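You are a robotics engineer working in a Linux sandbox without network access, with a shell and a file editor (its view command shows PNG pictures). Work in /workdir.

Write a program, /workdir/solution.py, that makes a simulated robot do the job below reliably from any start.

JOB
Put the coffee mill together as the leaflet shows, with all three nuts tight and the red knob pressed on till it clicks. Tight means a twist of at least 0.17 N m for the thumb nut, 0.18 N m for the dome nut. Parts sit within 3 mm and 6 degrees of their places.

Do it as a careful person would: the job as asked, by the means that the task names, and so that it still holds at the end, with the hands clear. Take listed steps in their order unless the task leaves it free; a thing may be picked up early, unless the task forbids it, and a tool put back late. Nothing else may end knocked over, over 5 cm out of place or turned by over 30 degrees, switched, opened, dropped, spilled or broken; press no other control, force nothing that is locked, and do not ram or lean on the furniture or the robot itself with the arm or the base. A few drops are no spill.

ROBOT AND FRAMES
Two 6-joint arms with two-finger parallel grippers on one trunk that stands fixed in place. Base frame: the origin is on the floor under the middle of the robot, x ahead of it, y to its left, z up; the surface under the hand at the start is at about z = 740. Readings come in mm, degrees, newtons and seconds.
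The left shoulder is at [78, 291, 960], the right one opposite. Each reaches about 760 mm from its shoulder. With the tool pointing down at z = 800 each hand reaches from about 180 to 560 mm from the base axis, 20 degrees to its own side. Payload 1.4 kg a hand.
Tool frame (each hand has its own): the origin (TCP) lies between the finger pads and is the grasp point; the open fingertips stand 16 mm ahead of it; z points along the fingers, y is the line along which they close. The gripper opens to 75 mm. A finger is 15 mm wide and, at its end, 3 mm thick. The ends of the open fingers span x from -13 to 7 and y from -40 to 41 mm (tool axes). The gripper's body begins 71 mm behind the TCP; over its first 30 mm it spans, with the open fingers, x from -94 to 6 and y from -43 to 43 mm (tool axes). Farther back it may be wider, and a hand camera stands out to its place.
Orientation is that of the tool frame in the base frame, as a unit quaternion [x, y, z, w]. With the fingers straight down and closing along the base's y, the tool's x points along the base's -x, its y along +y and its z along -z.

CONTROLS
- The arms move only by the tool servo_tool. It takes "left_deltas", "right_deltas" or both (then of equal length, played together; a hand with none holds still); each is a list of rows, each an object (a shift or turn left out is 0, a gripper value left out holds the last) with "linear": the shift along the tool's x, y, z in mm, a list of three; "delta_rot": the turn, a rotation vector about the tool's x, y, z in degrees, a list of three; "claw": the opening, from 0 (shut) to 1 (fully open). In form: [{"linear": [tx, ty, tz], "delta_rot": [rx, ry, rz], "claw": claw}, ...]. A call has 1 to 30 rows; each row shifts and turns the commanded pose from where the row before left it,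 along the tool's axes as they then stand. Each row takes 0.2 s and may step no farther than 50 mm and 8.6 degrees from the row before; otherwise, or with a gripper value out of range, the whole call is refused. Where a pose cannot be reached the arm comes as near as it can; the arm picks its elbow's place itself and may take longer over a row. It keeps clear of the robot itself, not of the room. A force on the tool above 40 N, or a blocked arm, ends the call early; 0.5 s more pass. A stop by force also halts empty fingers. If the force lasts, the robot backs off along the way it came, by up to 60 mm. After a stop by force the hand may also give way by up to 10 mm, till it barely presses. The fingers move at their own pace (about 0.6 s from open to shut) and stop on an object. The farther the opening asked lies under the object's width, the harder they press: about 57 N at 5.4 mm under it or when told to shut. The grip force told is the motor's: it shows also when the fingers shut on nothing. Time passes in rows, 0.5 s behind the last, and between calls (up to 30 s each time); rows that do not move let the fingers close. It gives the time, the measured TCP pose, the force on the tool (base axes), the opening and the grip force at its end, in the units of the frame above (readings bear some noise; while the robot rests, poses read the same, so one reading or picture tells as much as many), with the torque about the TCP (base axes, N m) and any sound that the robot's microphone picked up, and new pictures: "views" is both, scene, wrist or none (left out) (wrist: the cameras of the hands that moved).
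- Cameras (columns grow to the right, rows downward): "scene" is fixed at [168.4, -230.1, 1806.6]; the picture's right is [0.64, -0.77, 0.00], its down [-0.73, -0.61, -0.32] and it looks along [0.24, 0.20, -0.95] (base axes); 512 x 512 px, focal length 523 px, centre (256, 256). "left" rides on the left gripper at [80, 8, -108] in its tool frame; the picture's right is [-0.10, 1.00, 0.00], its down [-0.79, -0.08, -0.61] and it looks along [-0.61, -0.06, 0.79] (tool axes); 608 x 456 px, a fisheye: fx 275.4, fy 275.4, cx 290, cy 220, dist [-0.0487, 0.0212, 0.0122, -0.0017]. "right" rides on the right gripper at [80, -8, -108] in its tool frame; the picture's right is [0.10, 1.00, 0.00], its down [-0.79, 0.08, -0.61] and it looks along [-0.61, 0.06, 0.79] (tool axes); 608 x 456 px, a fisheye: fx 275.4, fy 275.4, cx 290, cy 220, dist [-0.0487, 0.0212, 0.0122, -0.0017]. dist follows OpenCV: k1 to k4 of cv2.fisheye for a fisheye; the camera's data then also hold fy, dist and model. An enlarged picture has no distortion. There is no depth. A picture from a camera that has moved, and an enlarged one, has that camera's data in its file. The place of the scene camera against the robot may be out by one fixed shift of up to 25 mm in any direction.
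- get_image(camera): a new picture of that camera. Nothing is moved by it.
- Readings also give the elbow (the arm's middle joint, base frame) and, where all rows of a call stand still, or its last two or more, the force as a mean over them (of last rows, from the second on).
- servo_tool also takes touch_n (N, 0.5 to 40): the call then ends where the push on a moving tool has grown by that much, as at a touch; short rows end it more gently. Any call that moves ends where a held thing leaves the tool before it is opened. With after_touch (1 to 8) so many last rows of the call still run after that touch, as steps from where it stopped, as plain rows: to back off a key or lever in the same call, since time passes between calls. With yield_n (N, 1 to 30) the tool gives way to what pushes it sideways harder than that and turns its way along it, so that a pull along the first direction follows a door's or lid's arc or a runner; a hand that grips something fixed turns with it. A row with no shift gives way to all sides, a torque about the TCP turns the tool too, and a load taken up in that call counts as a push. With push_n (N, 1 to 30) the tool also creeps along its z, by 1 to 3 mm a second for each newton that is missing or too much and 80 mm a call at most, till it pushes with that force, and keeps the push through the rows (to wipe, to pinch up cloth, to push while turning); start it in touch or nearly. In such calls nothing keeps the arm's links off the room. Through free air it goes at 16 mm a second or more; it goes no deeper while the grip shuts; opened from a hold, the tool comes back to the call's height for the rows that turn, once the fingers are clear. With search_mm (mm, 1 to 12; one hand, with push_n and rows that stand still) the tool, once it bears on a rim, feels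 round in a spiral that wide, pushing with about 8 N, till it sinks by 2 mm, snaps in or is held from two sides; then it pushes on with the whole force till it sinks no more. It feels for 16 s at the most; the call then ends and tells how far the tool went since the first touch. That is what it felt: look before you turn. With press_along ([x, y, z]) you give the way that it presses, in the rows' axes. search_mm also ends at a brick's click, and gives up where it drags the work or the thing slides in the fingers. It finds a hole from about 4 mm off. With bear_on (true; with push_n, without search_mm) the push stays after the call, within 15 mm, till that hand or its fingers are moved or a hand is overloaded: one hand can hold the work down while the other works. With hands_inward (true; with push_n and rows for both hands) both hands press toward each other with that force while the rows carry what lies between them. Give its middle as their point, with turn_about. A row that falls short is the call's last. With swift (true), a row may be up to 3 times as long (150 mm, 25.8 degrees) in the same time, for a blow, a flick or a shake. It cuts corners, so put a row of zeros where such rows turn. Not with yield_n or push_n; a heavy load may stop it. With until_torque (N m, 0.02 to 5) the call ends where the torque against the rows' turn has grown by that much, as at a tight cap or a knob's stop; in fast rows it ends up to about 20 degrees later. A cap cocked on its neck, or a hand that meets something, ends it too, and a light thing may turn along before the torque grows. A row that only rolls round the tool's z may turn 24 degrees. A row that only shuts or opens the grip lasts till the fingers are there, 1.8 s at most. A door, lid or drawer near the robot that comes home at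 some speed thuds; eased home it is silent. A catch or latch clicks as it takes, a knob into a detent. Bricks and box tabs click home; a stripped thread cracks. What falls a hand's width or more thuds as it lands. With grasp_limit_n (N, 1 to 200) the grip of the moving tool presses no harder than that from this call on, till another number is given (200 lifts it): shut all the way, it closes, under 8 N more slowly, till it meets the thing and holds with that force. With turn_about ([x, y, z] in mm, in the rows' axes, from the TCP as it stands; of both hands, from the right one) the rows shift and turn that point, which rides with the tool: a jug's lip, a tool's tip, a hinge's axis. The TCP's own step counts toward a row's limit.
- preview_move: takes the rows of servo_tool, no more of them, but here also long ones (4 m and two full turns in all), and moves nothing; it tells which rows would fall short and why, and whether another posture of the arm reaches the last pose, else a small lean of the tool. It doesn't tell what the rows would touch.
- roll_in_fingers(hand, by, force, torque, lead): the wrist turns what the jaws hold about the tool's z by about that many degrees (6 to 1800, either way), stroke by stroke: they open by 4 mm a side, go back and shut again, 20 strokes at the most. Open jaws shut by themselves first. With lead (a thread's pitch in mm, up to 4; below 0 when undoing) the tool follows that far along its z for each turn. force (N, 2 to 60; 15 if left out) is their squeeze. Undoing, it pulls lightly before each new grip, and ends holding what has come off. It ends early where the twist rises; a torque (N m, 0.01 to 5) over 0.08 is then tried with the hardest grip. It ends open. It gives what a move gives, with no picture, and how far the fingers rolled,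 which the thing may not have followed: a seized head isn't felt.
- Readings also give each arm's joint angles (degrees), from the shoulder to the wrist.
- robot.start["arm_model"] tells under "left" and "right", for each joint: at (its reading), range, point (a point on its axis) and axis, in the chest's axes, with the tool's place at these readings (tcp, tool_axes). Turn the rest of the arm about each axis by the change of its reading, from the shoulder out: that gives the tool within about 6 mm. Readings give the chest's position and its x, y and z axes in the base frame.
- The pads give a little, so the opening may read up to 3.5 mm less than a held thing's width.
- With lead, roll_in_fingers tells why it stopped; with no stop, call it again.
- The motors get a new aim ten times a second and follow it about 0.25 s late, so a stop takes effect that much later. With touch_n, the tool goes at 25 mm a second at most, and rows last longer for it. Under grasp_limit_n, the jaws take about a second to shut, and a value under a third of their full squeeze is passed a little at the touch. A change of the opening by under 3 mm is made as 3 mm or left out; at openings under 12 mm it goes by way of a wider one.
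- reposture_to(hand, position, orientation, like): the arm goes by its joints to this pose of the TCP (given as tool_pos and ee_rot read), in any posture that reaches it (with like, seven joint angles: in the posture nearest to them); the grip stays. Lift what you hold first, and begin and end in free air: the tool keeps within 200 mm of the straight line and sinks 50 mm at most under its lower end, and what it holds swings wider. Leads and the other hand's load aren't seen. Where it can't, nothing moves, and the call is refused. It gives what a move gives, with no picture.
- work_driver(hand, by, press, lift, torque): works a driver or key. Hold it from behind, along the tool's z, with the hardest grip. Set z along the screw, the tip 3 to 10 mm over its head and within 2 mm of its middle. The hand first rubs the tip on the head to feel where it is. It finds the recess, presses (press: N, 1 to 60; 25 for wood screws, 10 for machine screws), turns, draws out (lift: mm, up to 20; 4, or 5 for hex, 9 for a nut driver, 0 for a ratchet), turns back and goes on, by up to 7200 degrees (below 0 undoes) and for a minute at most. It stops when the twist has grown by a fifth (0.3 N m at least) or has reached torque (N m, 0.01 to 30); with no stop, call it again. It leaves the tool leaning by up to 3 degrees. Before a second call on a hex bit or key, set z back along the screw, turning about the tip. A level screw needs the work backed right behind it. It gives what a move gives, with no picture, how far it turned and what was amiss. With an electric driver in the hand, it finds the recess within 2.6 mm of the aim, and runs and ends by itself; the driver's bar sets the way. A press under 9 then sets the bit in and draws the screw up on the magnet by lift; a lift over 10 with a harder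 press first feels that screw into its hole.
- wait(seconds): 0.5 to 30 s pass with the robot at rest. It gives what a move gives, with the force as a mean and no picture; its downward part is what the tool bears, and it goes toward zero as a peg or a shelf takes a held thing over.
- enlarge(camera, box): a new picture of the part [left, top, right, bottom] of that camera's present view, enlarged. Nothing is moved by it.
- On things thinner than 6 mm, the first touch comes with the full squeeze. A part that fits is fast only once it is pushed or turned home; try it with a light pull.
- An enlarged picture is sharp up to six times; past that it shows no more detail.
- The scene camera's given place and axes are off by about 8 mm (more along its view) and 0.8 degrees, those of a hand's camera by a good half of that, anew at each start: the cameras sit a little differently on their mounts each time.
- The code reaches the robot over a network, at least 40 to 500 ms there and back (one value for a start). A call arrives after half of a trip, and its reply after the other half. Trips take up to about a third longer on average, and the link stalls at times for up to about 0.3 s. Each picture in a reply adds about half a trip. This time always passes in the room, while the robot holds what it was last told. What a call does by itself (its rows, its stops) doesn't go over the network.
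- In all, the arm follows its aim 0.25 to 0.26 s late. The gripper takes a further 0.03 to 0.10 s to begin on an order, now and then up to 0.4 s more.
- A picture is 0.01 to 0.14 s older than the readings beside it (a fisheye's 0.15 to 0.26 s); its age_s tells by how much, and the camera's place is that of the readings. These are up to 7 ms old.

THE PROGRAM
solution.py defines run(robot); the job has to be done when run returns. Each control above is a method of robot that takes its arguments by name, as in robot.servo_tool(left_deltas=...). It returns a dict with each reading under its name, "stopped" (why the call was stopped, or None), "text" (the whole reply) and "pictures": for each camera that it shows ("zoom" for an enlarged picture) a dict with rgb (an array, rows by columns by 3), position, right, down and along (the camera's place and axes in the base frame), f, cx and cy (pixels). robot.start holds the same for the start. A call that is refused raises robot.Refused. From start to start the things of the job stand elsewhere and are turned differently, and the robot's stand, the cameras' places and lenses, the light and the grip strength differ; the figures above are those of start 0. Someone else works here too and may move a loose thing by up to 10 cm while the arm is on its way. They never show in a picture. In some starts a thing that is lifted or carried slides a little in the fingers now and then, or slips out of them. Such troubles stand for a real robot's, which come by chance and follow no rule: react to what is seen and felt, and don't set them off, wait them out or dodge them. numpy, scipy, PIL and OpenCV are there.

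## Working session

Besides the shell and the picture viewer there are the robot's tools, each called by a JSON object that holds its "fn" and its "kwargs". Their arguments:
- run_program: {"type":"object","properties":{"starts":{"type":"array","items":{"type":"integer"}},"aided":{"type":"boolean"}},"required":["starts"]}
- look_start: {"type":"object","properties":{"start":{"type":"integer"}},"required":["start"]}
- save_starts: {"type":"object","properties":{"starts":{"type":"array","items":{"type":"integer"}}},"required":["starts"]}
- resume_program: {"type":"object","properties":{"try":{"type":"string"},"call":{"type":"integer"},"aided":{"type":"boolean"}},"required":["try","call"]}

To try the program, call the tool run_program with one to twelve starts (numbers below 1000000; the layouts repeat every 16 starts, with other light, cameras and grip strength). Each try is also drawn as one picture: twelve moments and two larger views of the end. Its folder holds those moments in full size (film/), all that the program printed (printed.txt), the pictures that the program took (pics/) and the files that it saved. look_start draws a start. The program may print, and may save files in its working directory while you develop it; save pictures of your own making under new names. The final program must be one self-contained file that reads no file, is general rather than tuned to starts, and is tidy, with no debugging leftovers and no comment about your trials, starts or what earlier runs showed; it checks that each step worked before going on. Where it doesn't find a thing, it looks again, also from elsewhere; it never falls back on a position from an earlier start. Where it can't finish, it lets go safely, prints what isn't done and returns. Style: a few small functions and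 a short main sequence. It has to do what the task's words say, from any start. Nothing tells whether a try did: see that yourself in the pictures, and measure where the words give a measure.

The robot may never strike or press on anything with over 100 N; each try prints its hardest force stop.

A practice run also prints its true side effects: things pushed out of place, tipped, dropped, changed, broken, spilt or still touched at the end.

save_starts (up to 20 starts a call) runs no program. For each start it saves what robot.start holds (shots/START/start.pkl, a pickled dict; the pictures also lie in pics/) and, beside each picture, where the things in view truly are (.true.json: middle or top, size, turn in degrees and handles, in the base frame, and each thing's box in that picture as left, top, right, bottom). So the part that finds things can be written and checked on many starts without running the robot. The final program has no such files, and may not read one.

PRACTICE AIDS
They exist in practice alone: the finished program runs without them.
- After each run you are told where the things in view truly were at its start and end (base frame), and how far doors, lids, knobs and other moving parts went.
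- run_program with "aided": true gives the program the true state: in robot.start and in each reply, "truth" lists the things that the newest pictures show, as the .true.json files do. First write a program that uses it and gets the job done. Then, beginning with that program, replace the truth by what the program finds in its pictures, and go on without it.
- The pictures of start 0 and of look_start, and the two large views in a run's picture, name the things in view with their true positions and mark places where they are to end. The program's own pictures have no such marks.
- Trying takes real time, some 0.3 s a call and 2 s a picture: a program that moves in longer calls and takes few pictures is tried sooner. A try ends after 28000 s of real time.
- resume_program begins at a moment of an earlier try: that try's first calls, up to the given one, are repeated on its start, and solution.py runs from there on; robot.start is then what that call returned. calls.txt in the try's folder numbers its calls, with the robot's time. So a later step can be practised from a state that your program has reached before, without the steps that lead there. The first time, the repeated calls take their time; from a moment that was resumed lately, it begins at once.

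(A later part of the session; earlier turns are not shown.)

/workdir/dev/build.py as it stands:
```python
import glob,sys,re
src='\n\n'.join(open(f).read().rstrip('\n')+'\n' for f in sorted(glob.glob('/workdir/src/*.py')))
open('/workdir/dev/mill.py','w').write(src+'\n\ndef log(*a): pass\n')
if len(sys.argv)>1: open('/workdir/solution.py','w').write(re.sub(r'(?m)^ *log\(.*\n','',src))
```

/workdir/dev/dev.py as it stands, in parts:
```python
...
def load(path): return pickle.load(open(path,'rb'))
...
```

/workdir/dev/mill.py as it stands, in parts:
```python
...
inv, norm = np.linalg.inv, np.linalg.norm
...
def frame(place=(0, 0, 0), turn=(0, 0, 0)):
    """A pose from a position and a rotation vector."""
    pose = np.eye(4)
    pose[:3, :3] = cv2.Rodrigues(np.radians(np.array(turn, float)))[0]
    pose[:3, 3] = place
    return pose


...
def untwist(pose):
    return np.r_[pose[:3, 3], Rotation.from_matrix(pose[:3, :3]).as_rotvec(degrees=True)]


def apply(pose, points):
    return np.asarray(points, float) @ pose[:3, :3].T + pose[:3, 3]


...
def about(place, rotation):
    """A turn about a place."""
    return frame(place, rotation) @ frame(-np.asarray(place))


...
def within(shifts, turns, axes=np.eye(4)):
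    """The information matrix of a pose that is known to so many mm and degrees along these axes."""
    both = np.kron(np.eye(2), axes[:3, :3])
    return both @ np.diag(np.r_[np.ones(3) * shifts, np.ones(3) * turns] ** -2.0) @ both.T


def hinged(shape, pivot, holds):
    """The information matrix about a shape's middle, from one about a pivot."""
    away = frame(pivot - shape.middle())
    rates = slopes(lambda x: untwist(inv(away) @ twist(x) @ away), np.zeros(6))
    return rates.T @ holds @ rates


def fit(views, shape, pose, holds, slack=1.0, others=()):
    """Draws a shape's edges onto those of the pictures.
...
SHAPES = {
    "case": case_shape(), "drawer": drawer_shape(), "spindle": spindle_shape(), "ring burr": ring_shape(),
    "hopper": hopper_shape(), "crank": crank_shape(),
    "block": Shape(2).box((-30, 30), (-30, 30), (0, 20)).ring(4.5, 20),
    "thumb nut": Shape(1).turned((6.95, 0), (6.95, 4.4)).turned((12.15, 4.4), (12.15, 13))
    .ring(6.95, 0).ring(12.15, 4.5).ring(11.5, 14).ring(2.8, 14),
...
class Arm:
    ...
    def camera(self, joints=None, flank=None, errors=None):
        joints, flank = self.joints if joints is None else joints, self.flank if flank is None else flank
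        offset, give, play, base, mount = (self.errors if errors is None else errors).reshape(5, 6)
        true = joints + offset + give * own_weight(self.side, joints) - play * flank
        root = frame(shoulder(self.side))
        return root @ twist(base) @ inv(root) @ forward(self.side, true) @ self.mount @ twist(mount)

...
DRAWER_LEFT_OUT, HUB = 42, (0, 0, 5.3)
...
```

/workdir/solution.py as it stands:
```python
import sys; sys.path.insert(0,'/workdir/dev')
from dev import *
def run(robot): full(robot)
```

```bash
cd /workdir; cat src/h_finding.py src/f_world.py; cat dev/rep.py
```

```text
# ---------------------------------------------------------------- what lies where

POSTS = ((0, 330), (35, 330), (70, 330), (40, 200))
CELL = 2.5
GRID = np.dstack(np.meshgrid(np.arange(120, 820, CELL), np.arange(-600, 600, CELL), [MAT + 3], indexing="ij"))
# kind: half the width of its footprint, its tint against the mat's, the leans at which it can rest
LOOKS = {
    "drawer": (46, (-0.3, 0.13), (0, 90, -90, 180)), "hopper": (29, (-0.45, 0.18), (0, 77, 180)),
    "crank": (10, (-0.14, -0.16), (0, 90, -90, 180)), "lid": (33, (-0.7, 0.32), (0, 148, 180)),
    "ring burr": (20, (-0.04, -0.07), (0, 90, 180)), "spindle": (14, (-0.08, -0.01), (0, 96)),
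    "knob": (13, (-1.07, -0.04), (78, 0, 180)), "collar": (16, (-0.13, -0.14), (0, 90)),
    "thumb nut": (12, (-0.35, 0.63), (0, 90, 180)), "dome nut": (12, (-0.08, -0.05), (0, 90, 165)),
    "bush": (9, (-0.15, -0.07), (0, 90, 180)), "block": (30, (-0.35, 0.25), (0,)),
}
ODDS = {"dome nut": 0.08, "bush": -0.15}  # a standing dome nut shows few clear edges, a bush many
PERIODS = {"drawer": 360, "crank": 360, "hopper": 180, "ring burr": 180, "block": 90}


def disc(diameter):
    return cv2.getStructuringElement(cv2.MORPH_ELLIPSE, (int(diameter) | 1,) * 2)


def depth_of(mask):
    """How far each cell lies inside a mask, in mm."""
    return CELL * cv2.distanceTransform(mask.astype(np.uint8), cv2.DIST_L2, 5)


def cells(points):
    index = np.round((points[..., :2] - GRID[0, 0, :2]) / CELL).astype(int).clip(0, np.array(GRID.shape[:2]) - 1)
    return index[..., 0], index[..., 1]


def footprint(clouds, margin=0):
    """The cells within a margin of the ground that these clouds of points span."""
    mask = np.zeros(GRID.shape[:2], np.uint8)
    for points in clouds:
        cv2.fillConvexPoly(mask, cv2.convexHull(np.column_stack(cells(points)[::-1]).astype(np.int32)), 1)
    return depth_of(mask == 0) <= margin


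def ground_tint(views, zone):
    """The commonest tint in a zone."""
    tints = np.vstack([view.tints(GRID[zone][::7]) for view in views])
    some = tints[::len(tints) // 200 + 1]
    return some[(norm(some[:, None] - some, axis=2) < 0.04).sum(0).argmax()]


def looks_bare(view, ground):
    """The cells where a picture shows nothing but smooth ground of this tint."""
    slope = np.hypot(*(cv2.Sobel(view.vivid.mean(2), -1, *way) for way in ((1, 0), (0, 1))))
    bare = ((norm(tint(view.vivid) - ground, axis=2) < 0.075) & (slope < 0.19)).astype(np.uint8)
    bare = cv2.morphologyEx(bare, cv2.MORPH_OPEN, disc(11 if view.dist is None else 5))
    return cv2.remap(bare, view.project(GRID).astype(np.float32), None, cv2.INTER_NEAREST) > 0


def bare_votes(bench, views):
    """In how many of the pictures each cell shows the bare mat."""
    around = abs(norm(GRID - bench.case.pose[:3, 3], axis=2) - 150) < 40
    for arm in bench.arms:
        arm.mat_tint = ground_tint([view for view in views if view.arm is arm], around)
    return np.sum([looks_bare(view, view.arm.mat_tint) for view in views], 0, np.uint8)


def leaflet(bare):
    """The leaning sheet behind which no mat shows."""
    options = []
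    for yaw in range(-30, 31, 2):
        points = apply(turn(z=-yaw), GRID[bare & (depth_of(bare) < 4)])
        for y in range(-600, 600, 5):
            front = np.sort(points[abs(points[:, 1] - y) < 205, 0])[-8:-7]
            options += [turn(z=yaw) @ shift(x, y, MAT) for x in front]
    sides = np.percentile(GRID[bare][:, 1], (3, 97)) + (150, -150)
    pose = min((pose for pose in options if sides[0] < pose[1, 3] < sides[1]), key=lambda pose: pose[0, 3])
    return Thing("leaflet", pose, Shape().solid([(x, y, z) for x, z in ((0, 0), (-4, 8), (130, 268), (195, 0))
                                                 for y in (-215, 215)]))


def note_surroundings(bench, views, bare):
    """Notes the mat's bounds, the leaflet, the trunk's edge and that things may lie beside the mat."""
    rows, columns = (np.flatnonzero(bare.sum(axis) > 25)[[0, -1]] for axis in (1, 0))
    bench.bounds = GRID[rows, columns, :2]
    kerb = Shape().block((100, 800), (-150, 150), (0, 50))
    bench.things += [leaflet(bare), Thing("kerb", on_mat(0, bench.bounds[1, 1] + 165), kerb)]
    fits = [fit(views, SLAB_EDGE, shift(x), within((9, 0.1, 0.1), 0.01), 4) for x in range(-30, 31, 10)]
    bench.trunk.put(best(fits)[0])
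    log("surroundings", bench.bounds.ravel(), bench.things[-2].pose[:2, 3], bench.trunk.pose[0, 3])


def spots(taken, zone):
    """The widest places of the footprints."""
    depth = cv2.GaussianBlur(depth_of(cv2.morphologyEx(taken.astype(np.uint8), cv2.MORPH_CLOSE, disc(3))), (0, 0), 1)
    peaks = zone & (depth >= cv2.dilate(depth, disc(9))) & (depth > 6) & (depth < 65)
    found = []
    for half, x, y in sorted(zip(depth[peaks], *GRID[peaks].T[:2]), reverse=True):
        if all(np.hypot(x - place[0], y - place[1]) > max(size, 15) for place, size in found):
            found.append((np.array([x, y, MAT]), half))
    return [place for place, _ in found]


def resting(kind, place, yaw=0, tip=0):
    """The pose of a part that lies with its middle over a place, tipped by so much."""
    pose = turn(z=yaw) @ turn(x=tip) @ frame(-SHAPES[kind].middle())
    return frame(place) @ shift(z=-apply(pose, SHAPES[kind].skin)[:, 2].min()) @ pose


def guesses(kind, place, tip):
    period = PERIODS.get(kind, 360 if tip % 180 else 1)
    step = np.clip(400 / SHAPES[kind].radius(), 6, 20) if period > 1 else 1
    return [resting(kind, place, yaw, tip) for yaw in np.arange(0, period, step)]


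def lying(pose, height=1.5):
    """What is known of a thing that lies on a level surface: its height and its lean."""
    return within((15, 15, height), (0.6, 0.6, 20), inv(pose))


def slid(view, shape, guess, reach, slack, others):
    """Sweeps a guess over the picture, keeping its height."""
    score, pose = view.sweep(shape, guess, reach, slack, others)
    sight = apply(pose, shape.middle()) - view.camera[:3, 3]
    return score, frame(sight / sight[2] * (guess[2, 3] - pose[2, 3])) @ pose


def likeness(view, kind, pose, others):
    """How well the colours inside a part's outline suit it."""
    shape, eye = SHAPES[kind], view.camera[:3, 3]
    points = apply(pose, shape.middle() + 0.9 * (shape.skin - shape.middle()))
    tints = view.tints(points[~hidden(points, eye, others + view.screens)]) - view.arm.mat_tint
    if len(tints) < 0.3 * len(points):
        return -1
    return -0.8 * max(0, norm(np.median(tints, axis=0) - LOOKS[kind][1]) - 0.12)


def fit_lying(view, shape, guess, reach, others, height=1.5):
    """Fits a lying part near a guess; gives its pose and the share of its edges that were found."""
    swept = guess
    for _ in range(3):
        swept = slid(view, shape, swept, reach, 0.8, others)[1]
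    return best(fit([view], shape, pose, lying(pose, height), 1.2, others) for pose in (swept, guess))


def recognise(view, place, kind, tips, reach, others):
    """Fits a kind of part near a place; gives the best score and the thing."""
    shape, results = SHAPES[kind], []
    reach = max(reach, shape.radius() - LOOKS[kind][0] + 10)
    for tip in tips:
        swept = sorted((slid(view, shape, guess, reach, 1.5, others) for guess in guesses(kind, place, tip)),
                       key=lambda result: -result[0])
        for _, pose in swept[:4]:
            pose, found = fit_lying(view, shape, fit([view], shape, pose, lying(pose), 2.5, others)[0], 14, others)
            odds = ODDS.get(kind, 0) if tip == tips[0] else -0.04
            results.append((found + likeness(view, kind, pose, others) + odds, Thing(kind, pose)))
    return max(results, key=lambda result: result[0])


def missing(bench):
    return {kind for kind in LOOKS if len(bench.named(kind)) < max(1, KIT.count(kind))}


def inspect(bench, place, reach, tipped):
    """Looks closely at a place, twice if in doubt, and notes the missing thing that lies there."""
    kerbs, kinds, scores = bench.named("kerb"), missing(bench), []
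    for aside, radius, reach in ((0, 70 + reach, reach), (40, 75, 10)):
        view, others = bench.watch(place, radius, aside=aside), bench.solids(kerbs)
        sightings = [recognise(view, place, kind, LOOKS[kind][2][:3 * tipped + 1], reach, others) for kind in kinds]
        sightings = [(score, thing) for score, thing in sightings if score > 0.45 and bench.case.gap(thing.skin()) > -5
                     and bench.room((thing.skin() + thing.middle()) / 2, kerbs) > 0]
        if not sightings:
            return
        score, thing = max(sightings, key=lambda sighting: sighting[0])
        log("inspected", thing, view, thing.pose, score, others, place)
        if score > (1.2 - scores[0] if scores else 0.75):
            log("found", thing.kind, score, thing.middle(), lean(thing.pose))
            return bench.things.append(thing)
        kinds, scores = [thing.kind for _, thing in sightings], [score]
        place = np.r_[thing.middle()[:2], place[2]]


def vacant(bench, place):
    """Tells whether no known thing stands at a place."""
    return bench.room(place[None], bench.named("kerb")) > 6


def hiding_places(bench, unknown, near):
    """Where a part may be that shows no footprint of its own, the nearest places first."""
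    share = cv2.blur((unknown & bench.inside((0, -150))).astype(np.float32), (21, 21))[20::20, ::20]
    places = [place - (0, 0, 3) for place in GRID[20::20, ::20][share > 0.1] if vacant(bench, place)]
    places += [*apply(bench.case.pose, [(45, -45, TOP), (-45, 45, TOP)])]
    sides = bench.bounds[:, 1]
    return sorted(places, key=lambda place: norm(place[:2] - near[:2]) + 2 * abs(place[1] - place[1].clip(*sides)))


def survey(bench, near=None):
    """Looks over the whole mat, and finds the parts that are not known or not where they were."""
    views = []
    for arm, post in product(bench.arms, POSTS):
        bench.travel(arm, lookout(arm, *post))
        views.append(arm.look())
    votes = bare_votes(bench, views)
    bare = votes > 0
    if bench.bounds is None:
        note_surroundings(bench, views, bare)
    for part in bench.loose():
        if bare[cells(part.skin())].mean() > 0.7:
            bench.things.remove(part)

    def unknown(clear, margin):
        return ~clear & ~footprint([thing.skin() for thing in bench.things if thing.kind in SHAPES], margin)

    def search(places, reach, tipped):
        for place in places:
            if missing(bench) - ({"block"} if tipped else set()) and vacant(bench, place + (0, 0, 2)):
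                inspect(bench, place, reach, tipped)

    for clear, margin in ((bare, 4), (votes > 0.35 * cv2.dilate(votes, disc(15)), 25)):
        places = spots(unknown(clear, margin), bench.inside(5))
        search(sorted(places, key=lambda place: place[1] > bench.case.pose[1, 3]), 25, near is not None)
    search(hiding_places(bench, unknown(bare, 4), bench.case.middle() if near is None else near)[:30], 40, True)
# ---------------------------------------------------------------- the things, and moving among them

HEIGHTS = (0, 30, 60, 100, 150, 200)
VANTAGES = ((0, 160), (15, 165), (30, 185), (45, 225), (55, 330))  # a looking hand's tilt and distance


class Thing:
    """A shape that lies on the mat, or rides on a hand or on the case."""

    def __init__(self, kind, pose, shape=None):
        self.kind, self.shape, self.carrier, self.local = kind, shape or SHAPES[kind], None, pose
        self.reach, self.centre = self.shape.radius(), self.shape.middle()
        self.seat, self.fitted, self.astray = None, False, False

    @property
    def pose(self):
        return self.local if self.carrier is None else self.carrier.pose @ self.local

    def put(self, pose, carrier=None):
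        self.carrier, self.local = carrier, pose if carrier is None else inv(carrier.pose) @ pose

    def seen_at(self, pose):
        """Notes where it was seen; a round thing's spin doesn't show."""
        spin = untwist(inv(self.pose) @ pose)[5] * (self.kind not in PERIODS)
        self.put(pose @ turn(z=-spin), self.carrier)

    def mounted(self):
        return isinstance(self.carrier, Thing)

    def middle(self):
        return apply(self.pose, self.centre)

    def skin(self):
        return apply(self.pose, self.shape.skin)

    def solids(self):
        return self.shape.placed(self.pose)

    def gap(self, points):
        """Roughly the least distance of the points from it, up to 40 mm."""
        points = apply(inv(self.pose), points)
        near = points[(abs(points - self.centre) < self.shape.skin.max(0) - self.centre + 40).all(1)]
        return min(gap(near, self.shape.solids), 40) if len(near) else 40


def bearing(arm, place):
    return heading(place[:2] - shoulder(arm.side)[:2])


def lookout(arm, inward=-20, distance=240):
    """A high posture, turned toward the middle by so many degrees; by default out of the way."""
    yaw = -SIDES[arm.side] * inward
    place = apply(frame(shoulder(arm.side), (0, 0, yaw)), (distance, 0, 80))
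    return inverse(arm.side, pointing(place, yaw, 10))


def raised(arm, joints, height):
    """The posture with the tool so much higher, leaning and drawn back as far as that needs."""
    pose = forward(arm.side, joints)
    inward = unit((shoulder(arm.side) - pose[:3, 3]) * [1, 1, 0])
    height = min(height, max(0, 1080 - pose[2, 3]))
    for back in range(0, 240 if height else 0, 10):
        leaning = about(pose[:3, 3], np.cross((0, 0, 1), inward) * min(back, 40) / 4) @ pose
        higher = inverse(arm.side, frame(inward * max(0, back - 40) + [0, 0, height]) @ leaning)
        if leeway(higher) > 2:
            return higher
    return joints


def arches(arm, goal):
    """Ever higher joint paths to a goal."""
    for height in HEIGHTS:
        rungs = np.linspace(0, height, height // 50 + 2)
        up, down = ([raised(arm, end, rung) for rung in rungs] for end in (arm.joints, goal))
        stops = up + down[::-1]
        steps = [joints for a, b in zip(stops, stops[1:]) if norm(b - a) > 0.01 for joints in swing(a, b)]
        yield np.array([arm.joints, *steps[:-1], goal])


def swerved(path, step, chance):
    """The path with a random swerve round one of its steps."""
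    before, after = np.minimum(chance.integers(2, 20, 2), (step, len(path) - 1 - step))
    bump = np.interp(range(len(path)), [step - before, step, step + after], [0, 1, 0])
    swerve = np.outer(bump, chance.normal(0, chance.uniform(0.3, 1.6) * min(before, after), 6))
    return (path + swerve).clip(np.minimum(path, RANGES[:, 0] + 3), np.maximum(path, RANGES[:, 1] - 3))


class Bench:
    """Knows where everything is and moves the arms clear of it."""

    def __init__(self, arms, case):
        self.arms, self.case, self.trunk = arms, Thing("case", case), Thing("trunk", np.eye(4), TRUNK)
        self.things, self.bounds, self.reserved = [self.case, self.trunk], None, np.zeros(GRID.shape[:2], bool)
        self.last_seen, self.mishaps = self.case.middle(), 0

    def named(self, kind):
        return [thing for thing in self.things if thing.kind == kind]

    def fitted(self, *kinds):
        return [thing for kind in kinds for thing in self.named(kind) if thing.fitted]

    def loose(self):
        return [thing for thing in self.things if thing.kind in KIT and thing.carrier is None]

    def carried(self, carrier):
        return [thing for thing in self.things if thing.carrier is carrier]

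    def inside(self, margin):
        """The cells that lie on the mat by this margin."""
        return (abs(GRID[..., :2] - self.bounds.mean(0)) < np.ptp(self.bounds, axis=0) / 2 - margin).all(2)

    def other(self, arm):
        return self.arms[1 - self.arms.index(arm)]

    def obstacles(self, but):
        """The things, and a hand that holds the work."""
        return [thing for thing in self.things if thing not in but] + [arm.body() for arm in self.arms if arm.busy]

    def solids(self, but=()):
        return [planes for thing in self.obstacles(but) for planes in thing.solids()]

    def room(self, points, but=()):
        return min(thing.gap(points) for thing in self.obstacles(but))

    def crowding(self, arm, path):
        """At each step of a path, by what share the hand and its load have less room than they should."""
        load, hands = self.carried(arm), np.array([arm.hand(joints) for joints in path])
        skin = np.vstack([arm.body().shape.skin] + [apply(thing.local, thing.shape.skin) for thing in load])
        room = np.array([min(self.room(points, load), points[:, 2].min() - MAT, arm.off_trunk(joints, round(arm.width)))
                         for joints, points in zip(path, (apply(hand, skin) for hand in hands))])
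        places = hands[:, :3, 3]
        wanted = np.minimum(*(room[end] - 1 + 0.15 * norm(places - places[end], axis=1) for end in (0, -1)))
        return (wanted.clip(None, 20) - room).clip(0) / wanted.clip(3, 20)

    def route(self, arm, goal):
        """A joint path over or round whatever is in the way."""
        def trouble(route):
            return route[0].max() + route[0].sum() / 10

        routes, chance = [], np.random.default_rng(self.mishaps)
        for path in arches(arm, goal):
            routes.append((self.crowding(arm, path), path))
            if not routes[-1][0].any():
                return path[1:]
        for count in range(240):
            routes.sort(key=trouble)
            if routes[0][0].max() < 0.3 + count / 400:
                break
            rank = chance.integers(len(routes)) // 2
            crowding, path = routes[rank]
            path = swerved(path, crowding.argmax(), chance)
            routes[rank] = min(routes[rank], (self.crowding(arm, path), path), key=trouble)
        log("route", arm.side, count, routes[0][0].max())
        return routes[0][1][1:]

    def park(self, arm):
        arm.haven = None
        if abs(arm.joints - lookout(arm)).max() > 6:
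            arm.follow(self.route(arm, lookout(arm)))

    def travel(self, arm, goal):
        """Takes a hand through free air to a pose or to joint angles, with the other one out of the way."""
        goal = arm.solve(goal) if goal.ndim == 2 else goal
        if leeway(goal) < 0:
            raise Failed(f"the {arm.side} arm can't reach there")
        if not self.other(arm).busy:
            self.park(self.other(arm))
        arm.bound_for, arm.haven = arm.hand(goal), None
        arm.follow(self.route(arm, goal))
        arm.haven = arm.pose

    def watch(self, place, radius, but=(), aside=0):
        """Takes a camera to where it sees a place, if it can from so far aside, and gives its picture."""
        points = place + np.array([(0, 0, 25), (25, 0, 5), (-25, 0, 5), (0, 25, 5), (0, -25, 5), (0, 0, 60)])
        options, solids, aside = [], self.solids(but), (aside + 40 * self.mishaps) % 80
        for arm, by, (tilt, away) in product(self.arms, (0, -40, 40), VANTAGES):
            pose = pointing(place, bearing(arm, place) + by, tilt) @ shift(z=-away)
            if not arm.busy and leeway(inverse(arm.side, pose)) > 0 and leeway(arm.solve(pose)) > 3:
                seen = 1 - hidden(points, apply(pose, arm.mount[:3, 3]), solids).mean()
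                room = min(self.room(apply(pose, gripper(OPEN).skin)), arm.off_trunk(arm.solve(pose), OPEN) + 10)
                options.append((seen - tilt / 200 - abs(abs(by) - aside) / 400 - norm(arm.pose[:3, 3] - place) / 2000
                                - max(0, 25 - room), arm, pose))
        if not options:
            raise Failed("no camera gets there")
        _, arm, pose = max(options, key=lambda option: option[0])
        self.travel(arm, pose)
        return arm.look(place + (0, 0, 20), radius)
"""rebuilds the views of a run from its pictures"""
from dev import *
import glob,json
def picture(f):
    d=json.load(open(f[:-4]+'.json')); d['rgb']=cv2.imread(f)[:,:,::-1].copy(); return d
def views(run,arms,upto=10**9,since=0):
    run='/workdir/runs/'+run
    calls=[int(l.split()[0]) for l in open(run+'/calls.txt') if l.split()[-1] in('get_image','enlarge')]
    pics=sorted([f for f in glob.glob(run+'/pics/*.png') if not os.path.basename(f).startswith('000')],key=lambda f:int(os.path.basename(f).split('_')[0]))
    J=np.loadtxt(run+'/joints.txt',ndmin=2); calls=calls[len(calls)-len(pics):] if len(calls)>len(pics) else calls
    out={}; k=0
    for n,f in zip(calls,pics):
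        if n>upto: break
        while k<len(J) and J[k,0]<n:
            a=arms[int(J[k,2]<0)]; a.track(J[k,3:9]); a.width=J[k,21]; k+=1
        if n<since: continue
        p=picture(f); a=min(arms,key=lambda a:norm(apply(forward(a.side,a.joints),a.mount[:3,3])-p['position']))
        v=View(p,a.camera(),hand_shape(round(a.width)).placed(a.pose)); v.arm,v.joints,v.flank=a,a.joints,a.flank; out[n]=v
    return out
def show(ims,cols=4,scale=.6):
    import m; m.montage([np.ascontiguousarray(i[::-1,::-1]) for i in ims],'/workdir/dev/m.png',cols,scale)
```

```bash
cd /workdir/dev; python build.py; cat > ck1.py <<'E'
from rep import *
import pickle, mill
mill.log=lambda*a:None
D=pickle.load(open('ck.pkl','rb'))
shape=SHAPES['crank']
def pin(p): return apply(p,(82,0,25)).round(1)
def hub(p): return apply(p,HUB).round(1)
FOOT=(0,0,-88)
def info(sp,loc):
    # covariance: lean about the foot + a little local play
    return np.linalg.inv(np.linalg.inv(hinged(shape,FOOT,sp))+np.linalg.inv(hinged(shape,HUB,loc)))
for key,(vs,others) in D.items():
    print(key,len(vs))
    yaw=np.median([y for n,y,v in vs])
    p0=frame((0,0,172),(0,0,yaw))
    p,f,_=fit([v for n,y,v in vs],shape,p0,hinged(shape,HUB,within(3,(3,3,8))),2,others)
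    print('  joint  ',hub(p),pin(p),untwist(inv(p0)@p).round(1),round(f,2))
    for n,y,v in vs:
        p0=frame((0,0,172),(0,0,y))
        a,fa,_=fit([v],shape,p0,hinged(shape,HUB,within(0.8,(0.2,0.2,8))),1.5,others)
        res=[]
        for dr in (0,1.2):
            g=p0@about(FOOT,(0,dr,0))
            res.append(fit([v],shape,g,info(within(0.2,(0.6,0.6,0.1)),within(0.3,(0.2,0.3,8))),1.5,others))
        print('  ',n,'old',pin(a),round(fa,2),'| new0',pin(res[0][0]),round(res[0][1],2),'| new1.2',pin(res[1][0]),round(res[1][1],2),untwist(inv(p0)@res[1][0]).round(1), v.camera[:3,3].round())
E
python ck1.py
```

```text
('040_start53', 919) 19
  joint   [  1.9  -0.2 178.1] [ 83.9  -3.8 197.3] [ 1.9 -0.   0.8  0.8  0.4 -0.1] 0.6
   919 old [ 81.7  -3.4 197.1] 0.79 | new0 [ 81.7  -3.4 197.2] 0.79 | new1.2 [ 83.3  -2.7 196. ] 0.69 [1.  0.  0.  0.  0.7 0.3] [ 108. -110.  389.]
   955 old [ 82.1  -3.2 197.1] 0.79 | new0 [ 82.1  -3.1 196.9] 0.79 | new1.2 [ 82.3  -3.  196.7] 0.8 [ 0.3  0.2  0.1 -0.1  0.3 -0. ] [118. -84. 332.]
   964 old [ 82.4  -2.  197.2] 0.62 | new0 [ 84.   -1.2 195.8] 0.72 | new1.2 [ 84.3  -1.  195.4] 0.74 [ 1.8  0.8  0.1 -0.4  1.2  0.7] [105. -86. 324.]
   969 old [ 82.7  -2.5 196.8] 0.64 | new0 [ 84.3  -1.8 195.5] 0.75 | new1.2 [ 84.4  -1.7 195.2] 0.76 [ 1.9  0.4  0.  -0.2  1.2  0.6] [102. -89. 326.]
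   979 old [ 82.4  -3.7 196.9] 0.64 | new0 [ 82.6  -3.5 196.5] 0.64 | new1.2 [ 84.4  -3.  195.3] 0.75 [ 1.9  0.4  0.  -0.2  1.2  0.5] [115. -85. 326.]
   982 old [ 82.4  -3.6 196.9] 0.62 | new0 [ 84.2  -2.9 195.5] 0.75 | new1.2 [ 84.3  -2.9 195.3] 0.76 [ 1.9  0.4  0.  -0.2  1.2  0.5] [109. -87. 325.]
   991 old [ 82.4  -3.5 196.9] 0.65 | new0 [ 83.9  -2.9 195.7] 0.75 | new1.2 [ 84.   -2.8 195.6] 0.76 [ 1.6  0.3  0.1 -0.2  1.1  0.5] [111. -88. 327.]
   993 old [ 82.5  -3.3 196.9] 0.65 | new0 [ 83.9  -2.7 195.7] 0.77 | new1.2 [ 84.   -2.7 195.5] 0.76 [ 1.6  0.4  0.1 -0.2  1.1  0.6] [110. -87. 327.]
   996 old [ 82.4  -3.3 196.9] 0.64 | new0 [ 83.9  -2.8 195.7] 0.74 | new1.2 [ 84.   -2.8 195.6] 0.75 [ 1.6  0.4  0.  -0.2  1.   0.4] [113. -87. 326.]
   1017 old [ 82.3  -3.6 197.3] 0.82 | new0 [ 82.6  -3.  196.8] 0.81 | new1.2 [ 83.   -2.4 196.2] 0.81 [ 0.8  0.3  0.1 -0.2  0.6  0.8] [   4. -206.  366.]
   1033 old [ 81.8  -1.8 197.1] 0.56 | new0 [ 81.7  -1.8 197.2] 0.54 | new1.2 [ 84.2  -3.9 195.3] 0.71 [ 1.8 -0.2 -0.   0.1  1.2 -1.1] [152. -61. 331.]
   1037 old [ 81.8  -2.1 197.1] 0.54 | new0 [ 81.7  -2.2 197.2] 0.53 | new1.2 [ 84.2  -1.6 195.3] 0.51 [ 1.8 -0.5 -0.   0.3  1.1  0.7] [150. -58. 326.]
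   1039 old [ 81.7  -2.3 197.2] 0.56 | new0 [ 81.6  -2.3 197.3] 0.55 | new1.2 [ 84.1  -1.9 195.4] 0.51 [ 1.7  0.2  0.  -0.1  1.1  0.1] [149. -58. 325.]
   1046 old [ 82.   -1.9 197. ] 0.54 | new0 [ 82.   -1.9 197. ] 0.53 | new1.2 [ 84.4  -1.4 195.2] 0.52 [ 1.9 -0.5 -0.1  0.3  1.2  0.7] [148. -57. 327.]
   1054 old [ 82.2  -2.1 196.9] 0.52 | new0 [ 82.2  -2.1 196.8] 0.53 | new1.2 [ 84.9  -3.9 194.8] 0.69 [ 2.3 -0.4 -0.1  0.2  1.5 -0.9] [151. -55. 326.]
   1056 old [ 82.3  -2.  196.9] 0.55 | new0 [ 82.4  -2.  196.7] 0.55 | new1.2 [ 83.4  -2.5 196. ] 0.54 [ 1.2  0.8  0.1 -0.4  0.7 -1.1] [149. -57. 326.]
   1078 old [ 81.5  -3.6 197.2] 0.67 | new0 [ 81.4  -3.6 197.4] 0.67 | new1.2 [ 84.   -3.  195.5] 0.8 [ 1.6  0.3  0.  -0.1  1.1  0.4] [ 107. -109.  389.]
   1093 old [ 83.2  -3.3 197.5] 0.7 | new0 [ 83.7  -2.4 196. ] 0.71 | new1.2 [ 84.   -2.1 195.6] 0.71 [ 1.6  0.8  0.1 -0.4  1.   0.7] [ 67. -90. 335.]
   1096 old [ 83.2  -3.1 197.5] 0.69 | new0 [ 83.2  -2.2 196.3] 0.68 | new1.2 [ 84.1  -1.9 195.6] 0.69 [ 1.7  0.9  0.1 -0.5  1.1  0.6] [ 68. -89. 327.]
('040_start51', 1204) 17
  joint   [  1.4  -0.1 176.2] [ 82.8   4.9 197.6] [ 1.5 -0.2 -1.1 -0.2 -1.2  0.7] 0.57
   1219 old [ 81.9   4.1 196.9] 0.8 | new0 [ 82.    4.1 197. ] 0.81 | new1.2 [ 82.1   4.2 196.9] 0.8 [ 0.1  0.3  0.1 -0.2  0.1  0.1] [146.  55. 342.]
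   1223 old [ 82.6   4.2 196.6] 0.66 | new0 [ 82.7   4.3 196.4] 0.66 | new1.2 [ 82.8   4.3 196.3] 0.67 [ 0.7  0.4  0.  -0.2  0.5 -0. ] [150.  51. 334.]
   1225 old [ 82.6   4.2 196.5] 0.67 | new0 [ 82.7   4.3 196.4] 0.68 | new1.2 [ 82.8   4.3 196.3] 0.67 [ 0.7  0.4  0.  -0.2  0.5 -0.1] [147.  53. 337.]
   1227 old [ 82.6   4.5 196.5] 0.6 | new0 [ 82.7   4.5 196.4] 0.59 | new1.2 [ 82.8   4.6 196.3] 0.59 [ 0.7  0.6  0.  -0.3  0.5 -0.1] [149.  55. 335.]
   1241 old [ 82.   3. 197.] 0.52 | new0 [ 83.6   3.3 195.8] 0.67 | new1.2 [ 83.7   3.3 195.8] 0.67 [ 1.4 -0.3  0.   0.2  0.9  0.4] [156.  39. 336.]
   1246 old [ 82.1   3.7 197. ] 0.49 | new0 [ 82.1   3.6 196.9] 0.49 | new1.2 [ 83.6   3.4 195.9] 0.6 [ 1.3 -0.2  0.   0.1  0.8  0. ] [160.  34. 334.]
   1256 old [ 83.3   3.4 196.5] 0.66 | new0 [ 83.4   3.3 196. ] 0.66 | new1.2 [ 83.5   3.3 195.9] 0.67 [ 1.2 -0.2  0.   0.1  0.8 -0. ] [157.  36. 335.]
   1263 old [ 82.3   2.4 197. ] 0.55 | new0 [ 83.8   2.  195.7] 0.72 | new1.2 [ 83.9   2.  195.6] 0.72 [ 1.5 -0.6  0.   0.3  1.   0. ] [149.  48. 336.]
   1284 old [ 82.4   3.9 196.8] 0.64 | new0 [ 83.8   4.1 195.7] 0.72 | new1.2 [ 83.9   4.2 195.5] 0.72 [ 1.5 -0.2 -0.   0.1  1.1  0.1] [ 107. -123.  388.]
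   1297 old [ 82.6   5.1 196.6] 0.74 | new0 [ 82.6   5.  196.4] 0.74 | new1.2 [ 82.7   5.  196.4] 0.74 [ 0.7 -0.5  0.   0.3  0.4  0.2] [162. -32. 337.]
   1303 old [ 82.6   5.2 196.6] 0.61 | new0 [ 82.6   5.2 196.4] 0.62 | new1.2 [ 82.7   5.2 196.4] 0.61 [ 0.7 -0.1  0.1  0.1  0.5  0.1] [170. -26. 327.]
   1305 old [ 82.6   5.3 196.6] 0.67 | new0 [ 82.6   5.3 196.4] 0.66 | new1.2 [ 82.7   5.3 196.4] 0.66 [ 0.7 -0.3  0.   0.2  0.5  0.1] [169. -32. 329.]
   1313 old [ 82.7   4.7 196.6] 0.59 | new0 [ 82.8   4.7 196.3] 0.6 | new1.2 [ 82.9   4.8 196.3] 0.59 [ 0.8 -0.3  0.   0.2  0.5  0.1] [168. -34. 328.]
   1315 old [ 82.7   4.8 196.6] 0.63 | new0 [ 82.7   4.9 196.4] 0.62 | new1.2 [ 82.8   4.9 196.3] 0.63 [ 0.8 -0.1  0.   0.1  0.5  0.1] [169. -31. 330.]
   1321 old [ 82.1   4.7 196.8] 0.49 | new0 [ 82.4   4.7 196.6] 0.51 | new1.2 [ 83.7   5.  195.7] 0.65 [ 1.4 -0.6 -0.   0.4  0.9  1.6] [170. -35. 326.]
   1325 old [ 82.3   5.3 196.6] 0.51 | new0 [ 83.6   4.8 195.7] 0.67 | new1.2 [ 83.7   4.8 195.6] 0.68 [ 1.4 -0.8 -0.   0.4  0.9 -0.2] [168. -39. 326.]
   1330 old [ 82.7   5.2 196.5] 0.69 | new0 [ 82.8   5.2 196.3] 0.67 | new1.2 [ 82.9   5.2 196.3] 0.67 [ 0.8 -0.5  0.   0.3  0.5  0.2] [168. -32. 328.]
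('040_start51', 1365) 22
  joint   [  1.   -0.8 175.6] [ 82.3  -2.3 198.1] [ 1.2 -0.6 -1.7  1.6 -2.   0.4] 0.48
   1365 old [ 83.1  -2.1 196.5] 0.76 | new0 [ 83.2  -2.1 196.1] 0.75 | new1.2 [ 83.3  -2.1 196.1] 0.75 [ 1.  -0.2  0.   0.1  0.7  0.1] [165. -39. 389.]
   1378 old [ 82.2  -2.  197. ] 0.62 | new0 [ 82.2  -2.  196.9] 0.62 | new1.2 [ 85.   -1.8 194.7] 0.54 [ 2.4 -0.1 -0.1  0.1  1.6  0.5] [172.   3. 336.]
   1384 old [ 82.2  -1.6 197. ] 0.53 | new0 [ 82.2  -1.6 196.9] 0.53 | new1.2 [ 84.2  -1.6 195.4] 0.48 [ 1.7  0.1  0.  -0.1  1.1  0. ] [175.   0. 328.]
   1386 old [ 82.2  -1.7 196.9] 0.53 | new0 [ 82.2  -1.7 196.9] 0.53 | new1.2 [ 84.8  -1.7 194.8] 0.47 [ 2.2  0.2 -0.  -0.1  1.5 -0.1] [175.  -3. 328.]
   1394 old [ 82.9  -0.9 196.4] 0.59 | new0 [ 83.   -1.  196.3] 0.57 | new1.2 [ 83.1  -0.9 196.3] 0.58 [ 0.8 -0.2  0.   0.1  0.5  0. ] [175.   0. 327.]
   1400 old [ 82.3   1.2 196.7] 0.6 | new0 [ 82.4   1.1 196.7] 0.59 | new1.2 [ 84.3   1.1 195.3] 0.53 [ 1.8 -0.2 -0.   0.1  1.2  0. ] [176.   2. 327.]
   1402 old [ 82.3   1.1 196.7] 0.57 | new0 [ 82.4   1.1 196.7] 0.56 | new1.2 [ 84.4   1.4 195.2] 0.51 [ 1.9 -0.1 -0.   0.1  1.3  0.2] [175.  10. 327.]
   1423 old [ 82.5   1.4 196.8] 0.75 | new0 [ 82.6   1.4 196.5] 0.74 | new1.2 [ 84.4   2.7 195.1] 0.62 [ 1.9 -0.3 -0.1  0.1  1.2  1. ] [ 106. -122.  388.]
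   1439 old [ 82.7   2.1 196.5] 0.67 | new0 [ 82.9   2.1 196.3] 0.67 | new1.2 [ 82.9   2.1 196.2] 0.67 [ 0.7 -0.4 -0.   0.2  0.5  0. ] [128. -64. 346.]
   1444 old [ 83.1   2.1 196.5] 0.61 | new0 [ 83.4   2.3 196. ] 0.62 | new1.2 [ 83.6   2.4 195.8] 0.63 [ 1.2 -0.4 -0.   0.2  0.8  0.1] [130. -61. 336.]
   1447 old [ 82.8   1.8 196.5] 0.6 | new0 [ 83.1   1.8 196.2] 0.61 | new1.2 [ 83.5   2.1 195.8] 0.63 [ 1.2 -0.7 -0.   0.4  0.8  0.1] [130. -63. 336.]
   1449 old [ 82.8   2.  196.6] 0.64 | new0 [ 83.    2.  196.2] 0.63 | new1.2 [ 84.7   2.7 194.9] 0.57 [ 2.2 -0.5 -0.1  0.3  1.4  0.4] [131. -60. 337.]
   1457 old [ 82.6  -3.3 196.3] 0.57 | new0 [ 84.   -3.2 195.5] 0.66 | new1.2 [ 84.1  -3.2 195.3] 0.66 [ 1.7 -1.  -0.1  0.6  1.1  0.1] [126. -67. 335.]
   1460 old [ 82.5  -3.2 196.5] 0.54 | new0 [ 82.7  -3.3 196.4] 0.53 | new1.2 [ 84.   -2.8 195.4] 0.64 [ 1.6 -0.8 -0.1  0.5  1.1  0.2] [125. -68. 336.]
   1462 old [ 82.6  -3.  196.4] 0.54 | new0 [ 83.8  -2.8 195.6] 0.61 | new1.2 [ 84.   -2.8 195.4] 0.63 [ 1.6 -0.8 -0.1  0.4  1.1  0.3] [127. -71. 337.]
   1468 old [ 81.5  -2.3 197.1] 0.43 | new0 [ 81.3  -2.4 197.4] 0.44 | new1.2 [ 84.4  -2.8 195.1] 0.64 [ 1.9 -1.3 -0.1  0.7  1.3  0.6] [128. -70. 334.]
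   1489 old [ 81.8  -4.3 197.1] 0.51 | new0 [ 81.8  -4.3 197.1] 0.51 | new1.2 [ 84.2  -5.4 195.2] 0.76 [ 1.8 -1.  -0.   0.5  1.2  0. ] [166. -40. 385.]
   1503 old [ 83.5  -3.8 196.6] 0.71 | new0 [ 83.7  -4.1 195.7] 0.73 | new1.2 [ 83.7  -4.1 195.6] 0.72 [ 1.4 -0.3 -0.   0.2  0.9 -0.1] [123.  66. 346.]
   1506 old [ 83.1  -3.7 196.8] 0.65 | new0 [ 83.5  -4.1 195.9] 0.68 | new1.2 [ 83.6  -4.1 195.7] 0.67 [ 1.4 -0.2 -0.   0.1  0.9 -0.4] [121.  68. 339.]
   1513 old [ 83.7  -1.8 196.7] 0.67 | new0 [ 84.   -2.3 195.5] 0.7 | new1.2 [ 84.1  -2.3 195.4] 0.7 [ 1.7 -0.4 -0.   0.2  1.1 -0.4] [122.  68. 337.]
   1516 old [ 82.6  -1.4 196.8] 0.54 | new0 [ 84.   -2.  195.6] 0.66 | new1.2 [ 84.1  -2.  195.4] 0.67 [ 1.6 -0.3 -0.   0.2  1.1 -0.3] [120.  71. 337.]
   1524 old [ 83.5  -0.2 196.8] 0.63 | new0 [ 83.9  -0.7 195.7] 0.68 | new1.2 [ 84.   -0.7 195.6] 0.68 [ 1.5 -0.3  0.   0.2  1.  -0.4] [116.  73. 336.]
('040_start58', 1030) 11
  joint   [  0.6  -0.1 176.5] [ 82.5  -3.6 196.2] [ 0.6  0.  -0.8  1.2  0.  -0.1] 0.7
   1058 old [ 82.6  -1.4 196.6] 0.77 | new0 [ 82.6  -1.4 196.5] 0.77 | new1.2 [ 82.7  -1.4 196.5] 0.77 [ 0.6 -0.   0.   0.   0.4 -0.1] [166.  83. 307.]
   1063 old [ 82.6  -1.3 196.6] 0.77 | new0 [ 82.7  -1.4 196.5] 0.78 | new1.2 [ 82.7  -1.3 196.5] 0.78 [ 0.6  0.   0.1 -0.   0.4  0.1] [165.  83. 305.]
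   1074 old [ 82.9  -2.7 196.4] 0.73 | new0 [ 83.3  -2.6 196. ] 0.77 | new1.2 [ 83.4  -2.5 196. ] 0.77 [ 1.1 -0.   0.1 -0.   0.8 -0. ] [165.  82. 304.]
   1077 old [ 82.8  -2.8 196.4] 0.76 | new0 [ 83.2  -2.7 196.1] 0.8 | new1.2 [ 83.3  -2.7 196.1] 0.79 [ 1.  -0.1  0.1  0.   0.7 -0. ] [166.  79. 306.]
   1091 old [ 82.4  -3.1 196.8] 0.76 | new0 [ 82.4  -3.2 196.6] 0.76 | new1.2 [ 82.5  -3.2 196.6] 0.76 [ 0.4 -0.   0.1  0.   0.3 -0.1] [167.  80. 304.]
   1093 old [ 82.5  -2.5 196.7] 0.79 | new0 [ 82.5  -2.6 196.6] 0.79 | new1.2 [ 82.6  -2.6 196.6] 0.79 [ 0.5  0.1  0.1 -0.   0.3  0.2] [165.  81. 304.]
   1115 old [ 82.6  -3.5 196.4] 0.85 | new0 [ 82.8  -3.6 196.3] 0.84 | new1.2 [ 83.1  -3.5 196.3] 0.83 [ 0.9 -0.2  0.   0.1  0.5  0.1] [233.  -3. 368.]
   1133 old [ 82.3  -3.4 197.2] 0.79 | new0 [ 82.6  -3.4 196.8] 0.8 | new1.2 [ 83.9  -3.3 195.5] 0.82 [ 1.5 -0.1 -0.   0.1  1.1  0.1] [ -1. -16. 358.]
   1137 old [ 82.   -3.3 197.1] 0.74 | new0 [ 81.9  -3.3 197.1] 0.74 | new1.2 [ 84.5  -3.1 195.2] 0.73 [ 2.  -0.1 -0.   0.1  1.3  0.3] [ -6. -17. 350.]
   1141 old [ 82.4  -3.2 197.2] 0.75 | new0 [ 82.4  -3.2 196.8] 0.76 | new1.2 [ 84.3  -3.1 195.3] 0.74 [ 1.8  0.  -0.   0.   1.2  0.2] [ -6. -14. 348.]
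   1147 old [ 82.6  -3.4 197.3] 0.68 | new0 [ 82.9  -3.3 196.5] 0.68 | new1.2 [ 84.5  -3.1 195.3] 0.7 [ 2.   0.3  0.  -0.2  1.2  0.4] [ -3. -21. 354.]
('040_start48', 900) 8
  joint   [  0.8  -0.3 177.4] [ 83.1   1.7 195.7] [ 0.7 -0.2  0.1  1.   1.   0.9] 0.64
   910 old [ 82.2  -1.6 197. ] 0.8 | new0 [ 82.2  -1.5 196.9] 0.8 | new1.2 [ 83.1  -1.1 196.1] 0.75 [ 0.8 -0.   0.   0.   0.6  0.4] [ 110. -116.  391.]
   946 old [ 82.3  -1.4 196.9] 0.81 | new0 [ 82.3  -1.4 196.7] 0.81 | new1.2 [ 84.1  -0.8 195.4] 0.73 [ 1.6  0.  -0.1 -0.   1.1  0.5] [133. -76. 336.]
   951 old [ 82.3  -1.5 196.9] 0.78 | new0 [ 82.3  -1.4 196.7] 0.78 | new1.2 [ 84.   -0.7 195.5] 0.7 [ 1.6 -0.  -0.   0.   1.1  0.7] [134. -77. 328.]
   957 old [ 82.5   2.  196.7] 0.73 | new0 [ 82.8   2.  196.4] 0.74 | new1.2 [ 83.3   2.1 196. ] 0.75 [ 1.  -0.2  0.   0.1  0.7  0.3] [134. -77. 336.]
   961 old [ 82.3   1.8 196.7] 0.71 | new0 [ 82.4   1.8 196.7] 0.71 | new1.2 [ 83.2   2.1 196.1] 0.71 [ 0.9 -0.2  0.   0.1  0.7  0.3] [121. -92. 364.]
   964 old [ 82.4   1.5 196.7] 0.75 | new0 [ 82.9   1.6 196.3] 0.76 | new1.2 [ 83.1   1.7 196.2] 0.76 [ 0.8 -0.4  0.1  0.2  0.6  0.3] [119. -92. 325.]
   973 old [ 83.    1.4 196.5] 0.77 | new0 [ 83.1   1.5 196.2] 0.78 | new1.2 [ 83.3   1.5 196.1] 0.78 [ 1.  -0.1  0.   0.1  0.7  0.3] [ 180. -190.  409.]
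   975 old [ 83.    0.9 196.9] 0.72 | new0 [ 83.2   1.3 196.2] 0.72 | new1.2 [ 83.4   1.4 196. ] 0.73 [ 1.1 -0.1  0.   0.1  0.7  0.4] [ 108. -118.  389.]
('040_start57', 1000) 7
  joint   [  1.5  -0.1 177. ] [ 83.4   1.5 197.1] [ 1.6 -0.1 -0.3 -0.  -0.3  0.1] 0.63
   1043 old [ 82.    0.5 196.9] 0.77 | new0 [ 82.    0.5 196.9] 0.77 | new1.2 [ 83.3   0.9 195.6] 0.76 [ 0.9  0.2 -0.1 -0.2  0.8  0.4] [ -5. -39. 345.]
   1050 old [ 82.    0.4 196.9] 0.67 | new0 [ 82.    0.4 197. ] 0.67 | new1.2 [ 83.8   0.8 195.5] 0.68 [ 1.4  0.1 -0.1 -0.1  1.   0.4] [-10. -37. 335.]
   1056 old [ 82.1   1.2 197.2] 0.66 | new0 [ 82.1   1.3 197. ] 0.66 | new1.2 [ 83.8   1.8 195.6] 0.65 [ 1.4  0.5 -0.  -0.3  1.   0.4] [ -9. -39. 342.]
   1061 old [ 82.7   1.1 196.5] 0.62 | new0 [ 82.8   1.1 196.4] 0.62 | new1.2 [ 83.6   0.7 195.8] 0.61 [ 1.3 -0.4  0.   0.2  0.8 -0.2] [195. -20. 352.]
   1064 old [ 82.3   1.3 196.7] 0.64 | new0 [ 82.3   1.3 196.7] 0.63 | new1.2 [ 83.4   0.9 196. ] 0.59 [ 1.1 -0.2  0.   0.1  0.7 -0.4] [195. -18. 319.]
   1076 old [ 82.6   1.6 196.5] 0.74 | new0 [ 82.9   1.6 196.3] 0.75 | new1.2 [ 83.3   1.7 196.1] 0.76 [ 1.  -0.4  0.1  0.3  0.7  0.4] [ 254. -135.  417.]
   1078 old [ 82.8   2.  196.7] 0.64 | new0 [ 83.4   2.1 196. ] 0.67 | new1.2 [ 83.5   2.1 195.9] 0.67 [ 1.2  0.1  0.  -0.   0.8  0.4] [148. -77. 395.]
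```

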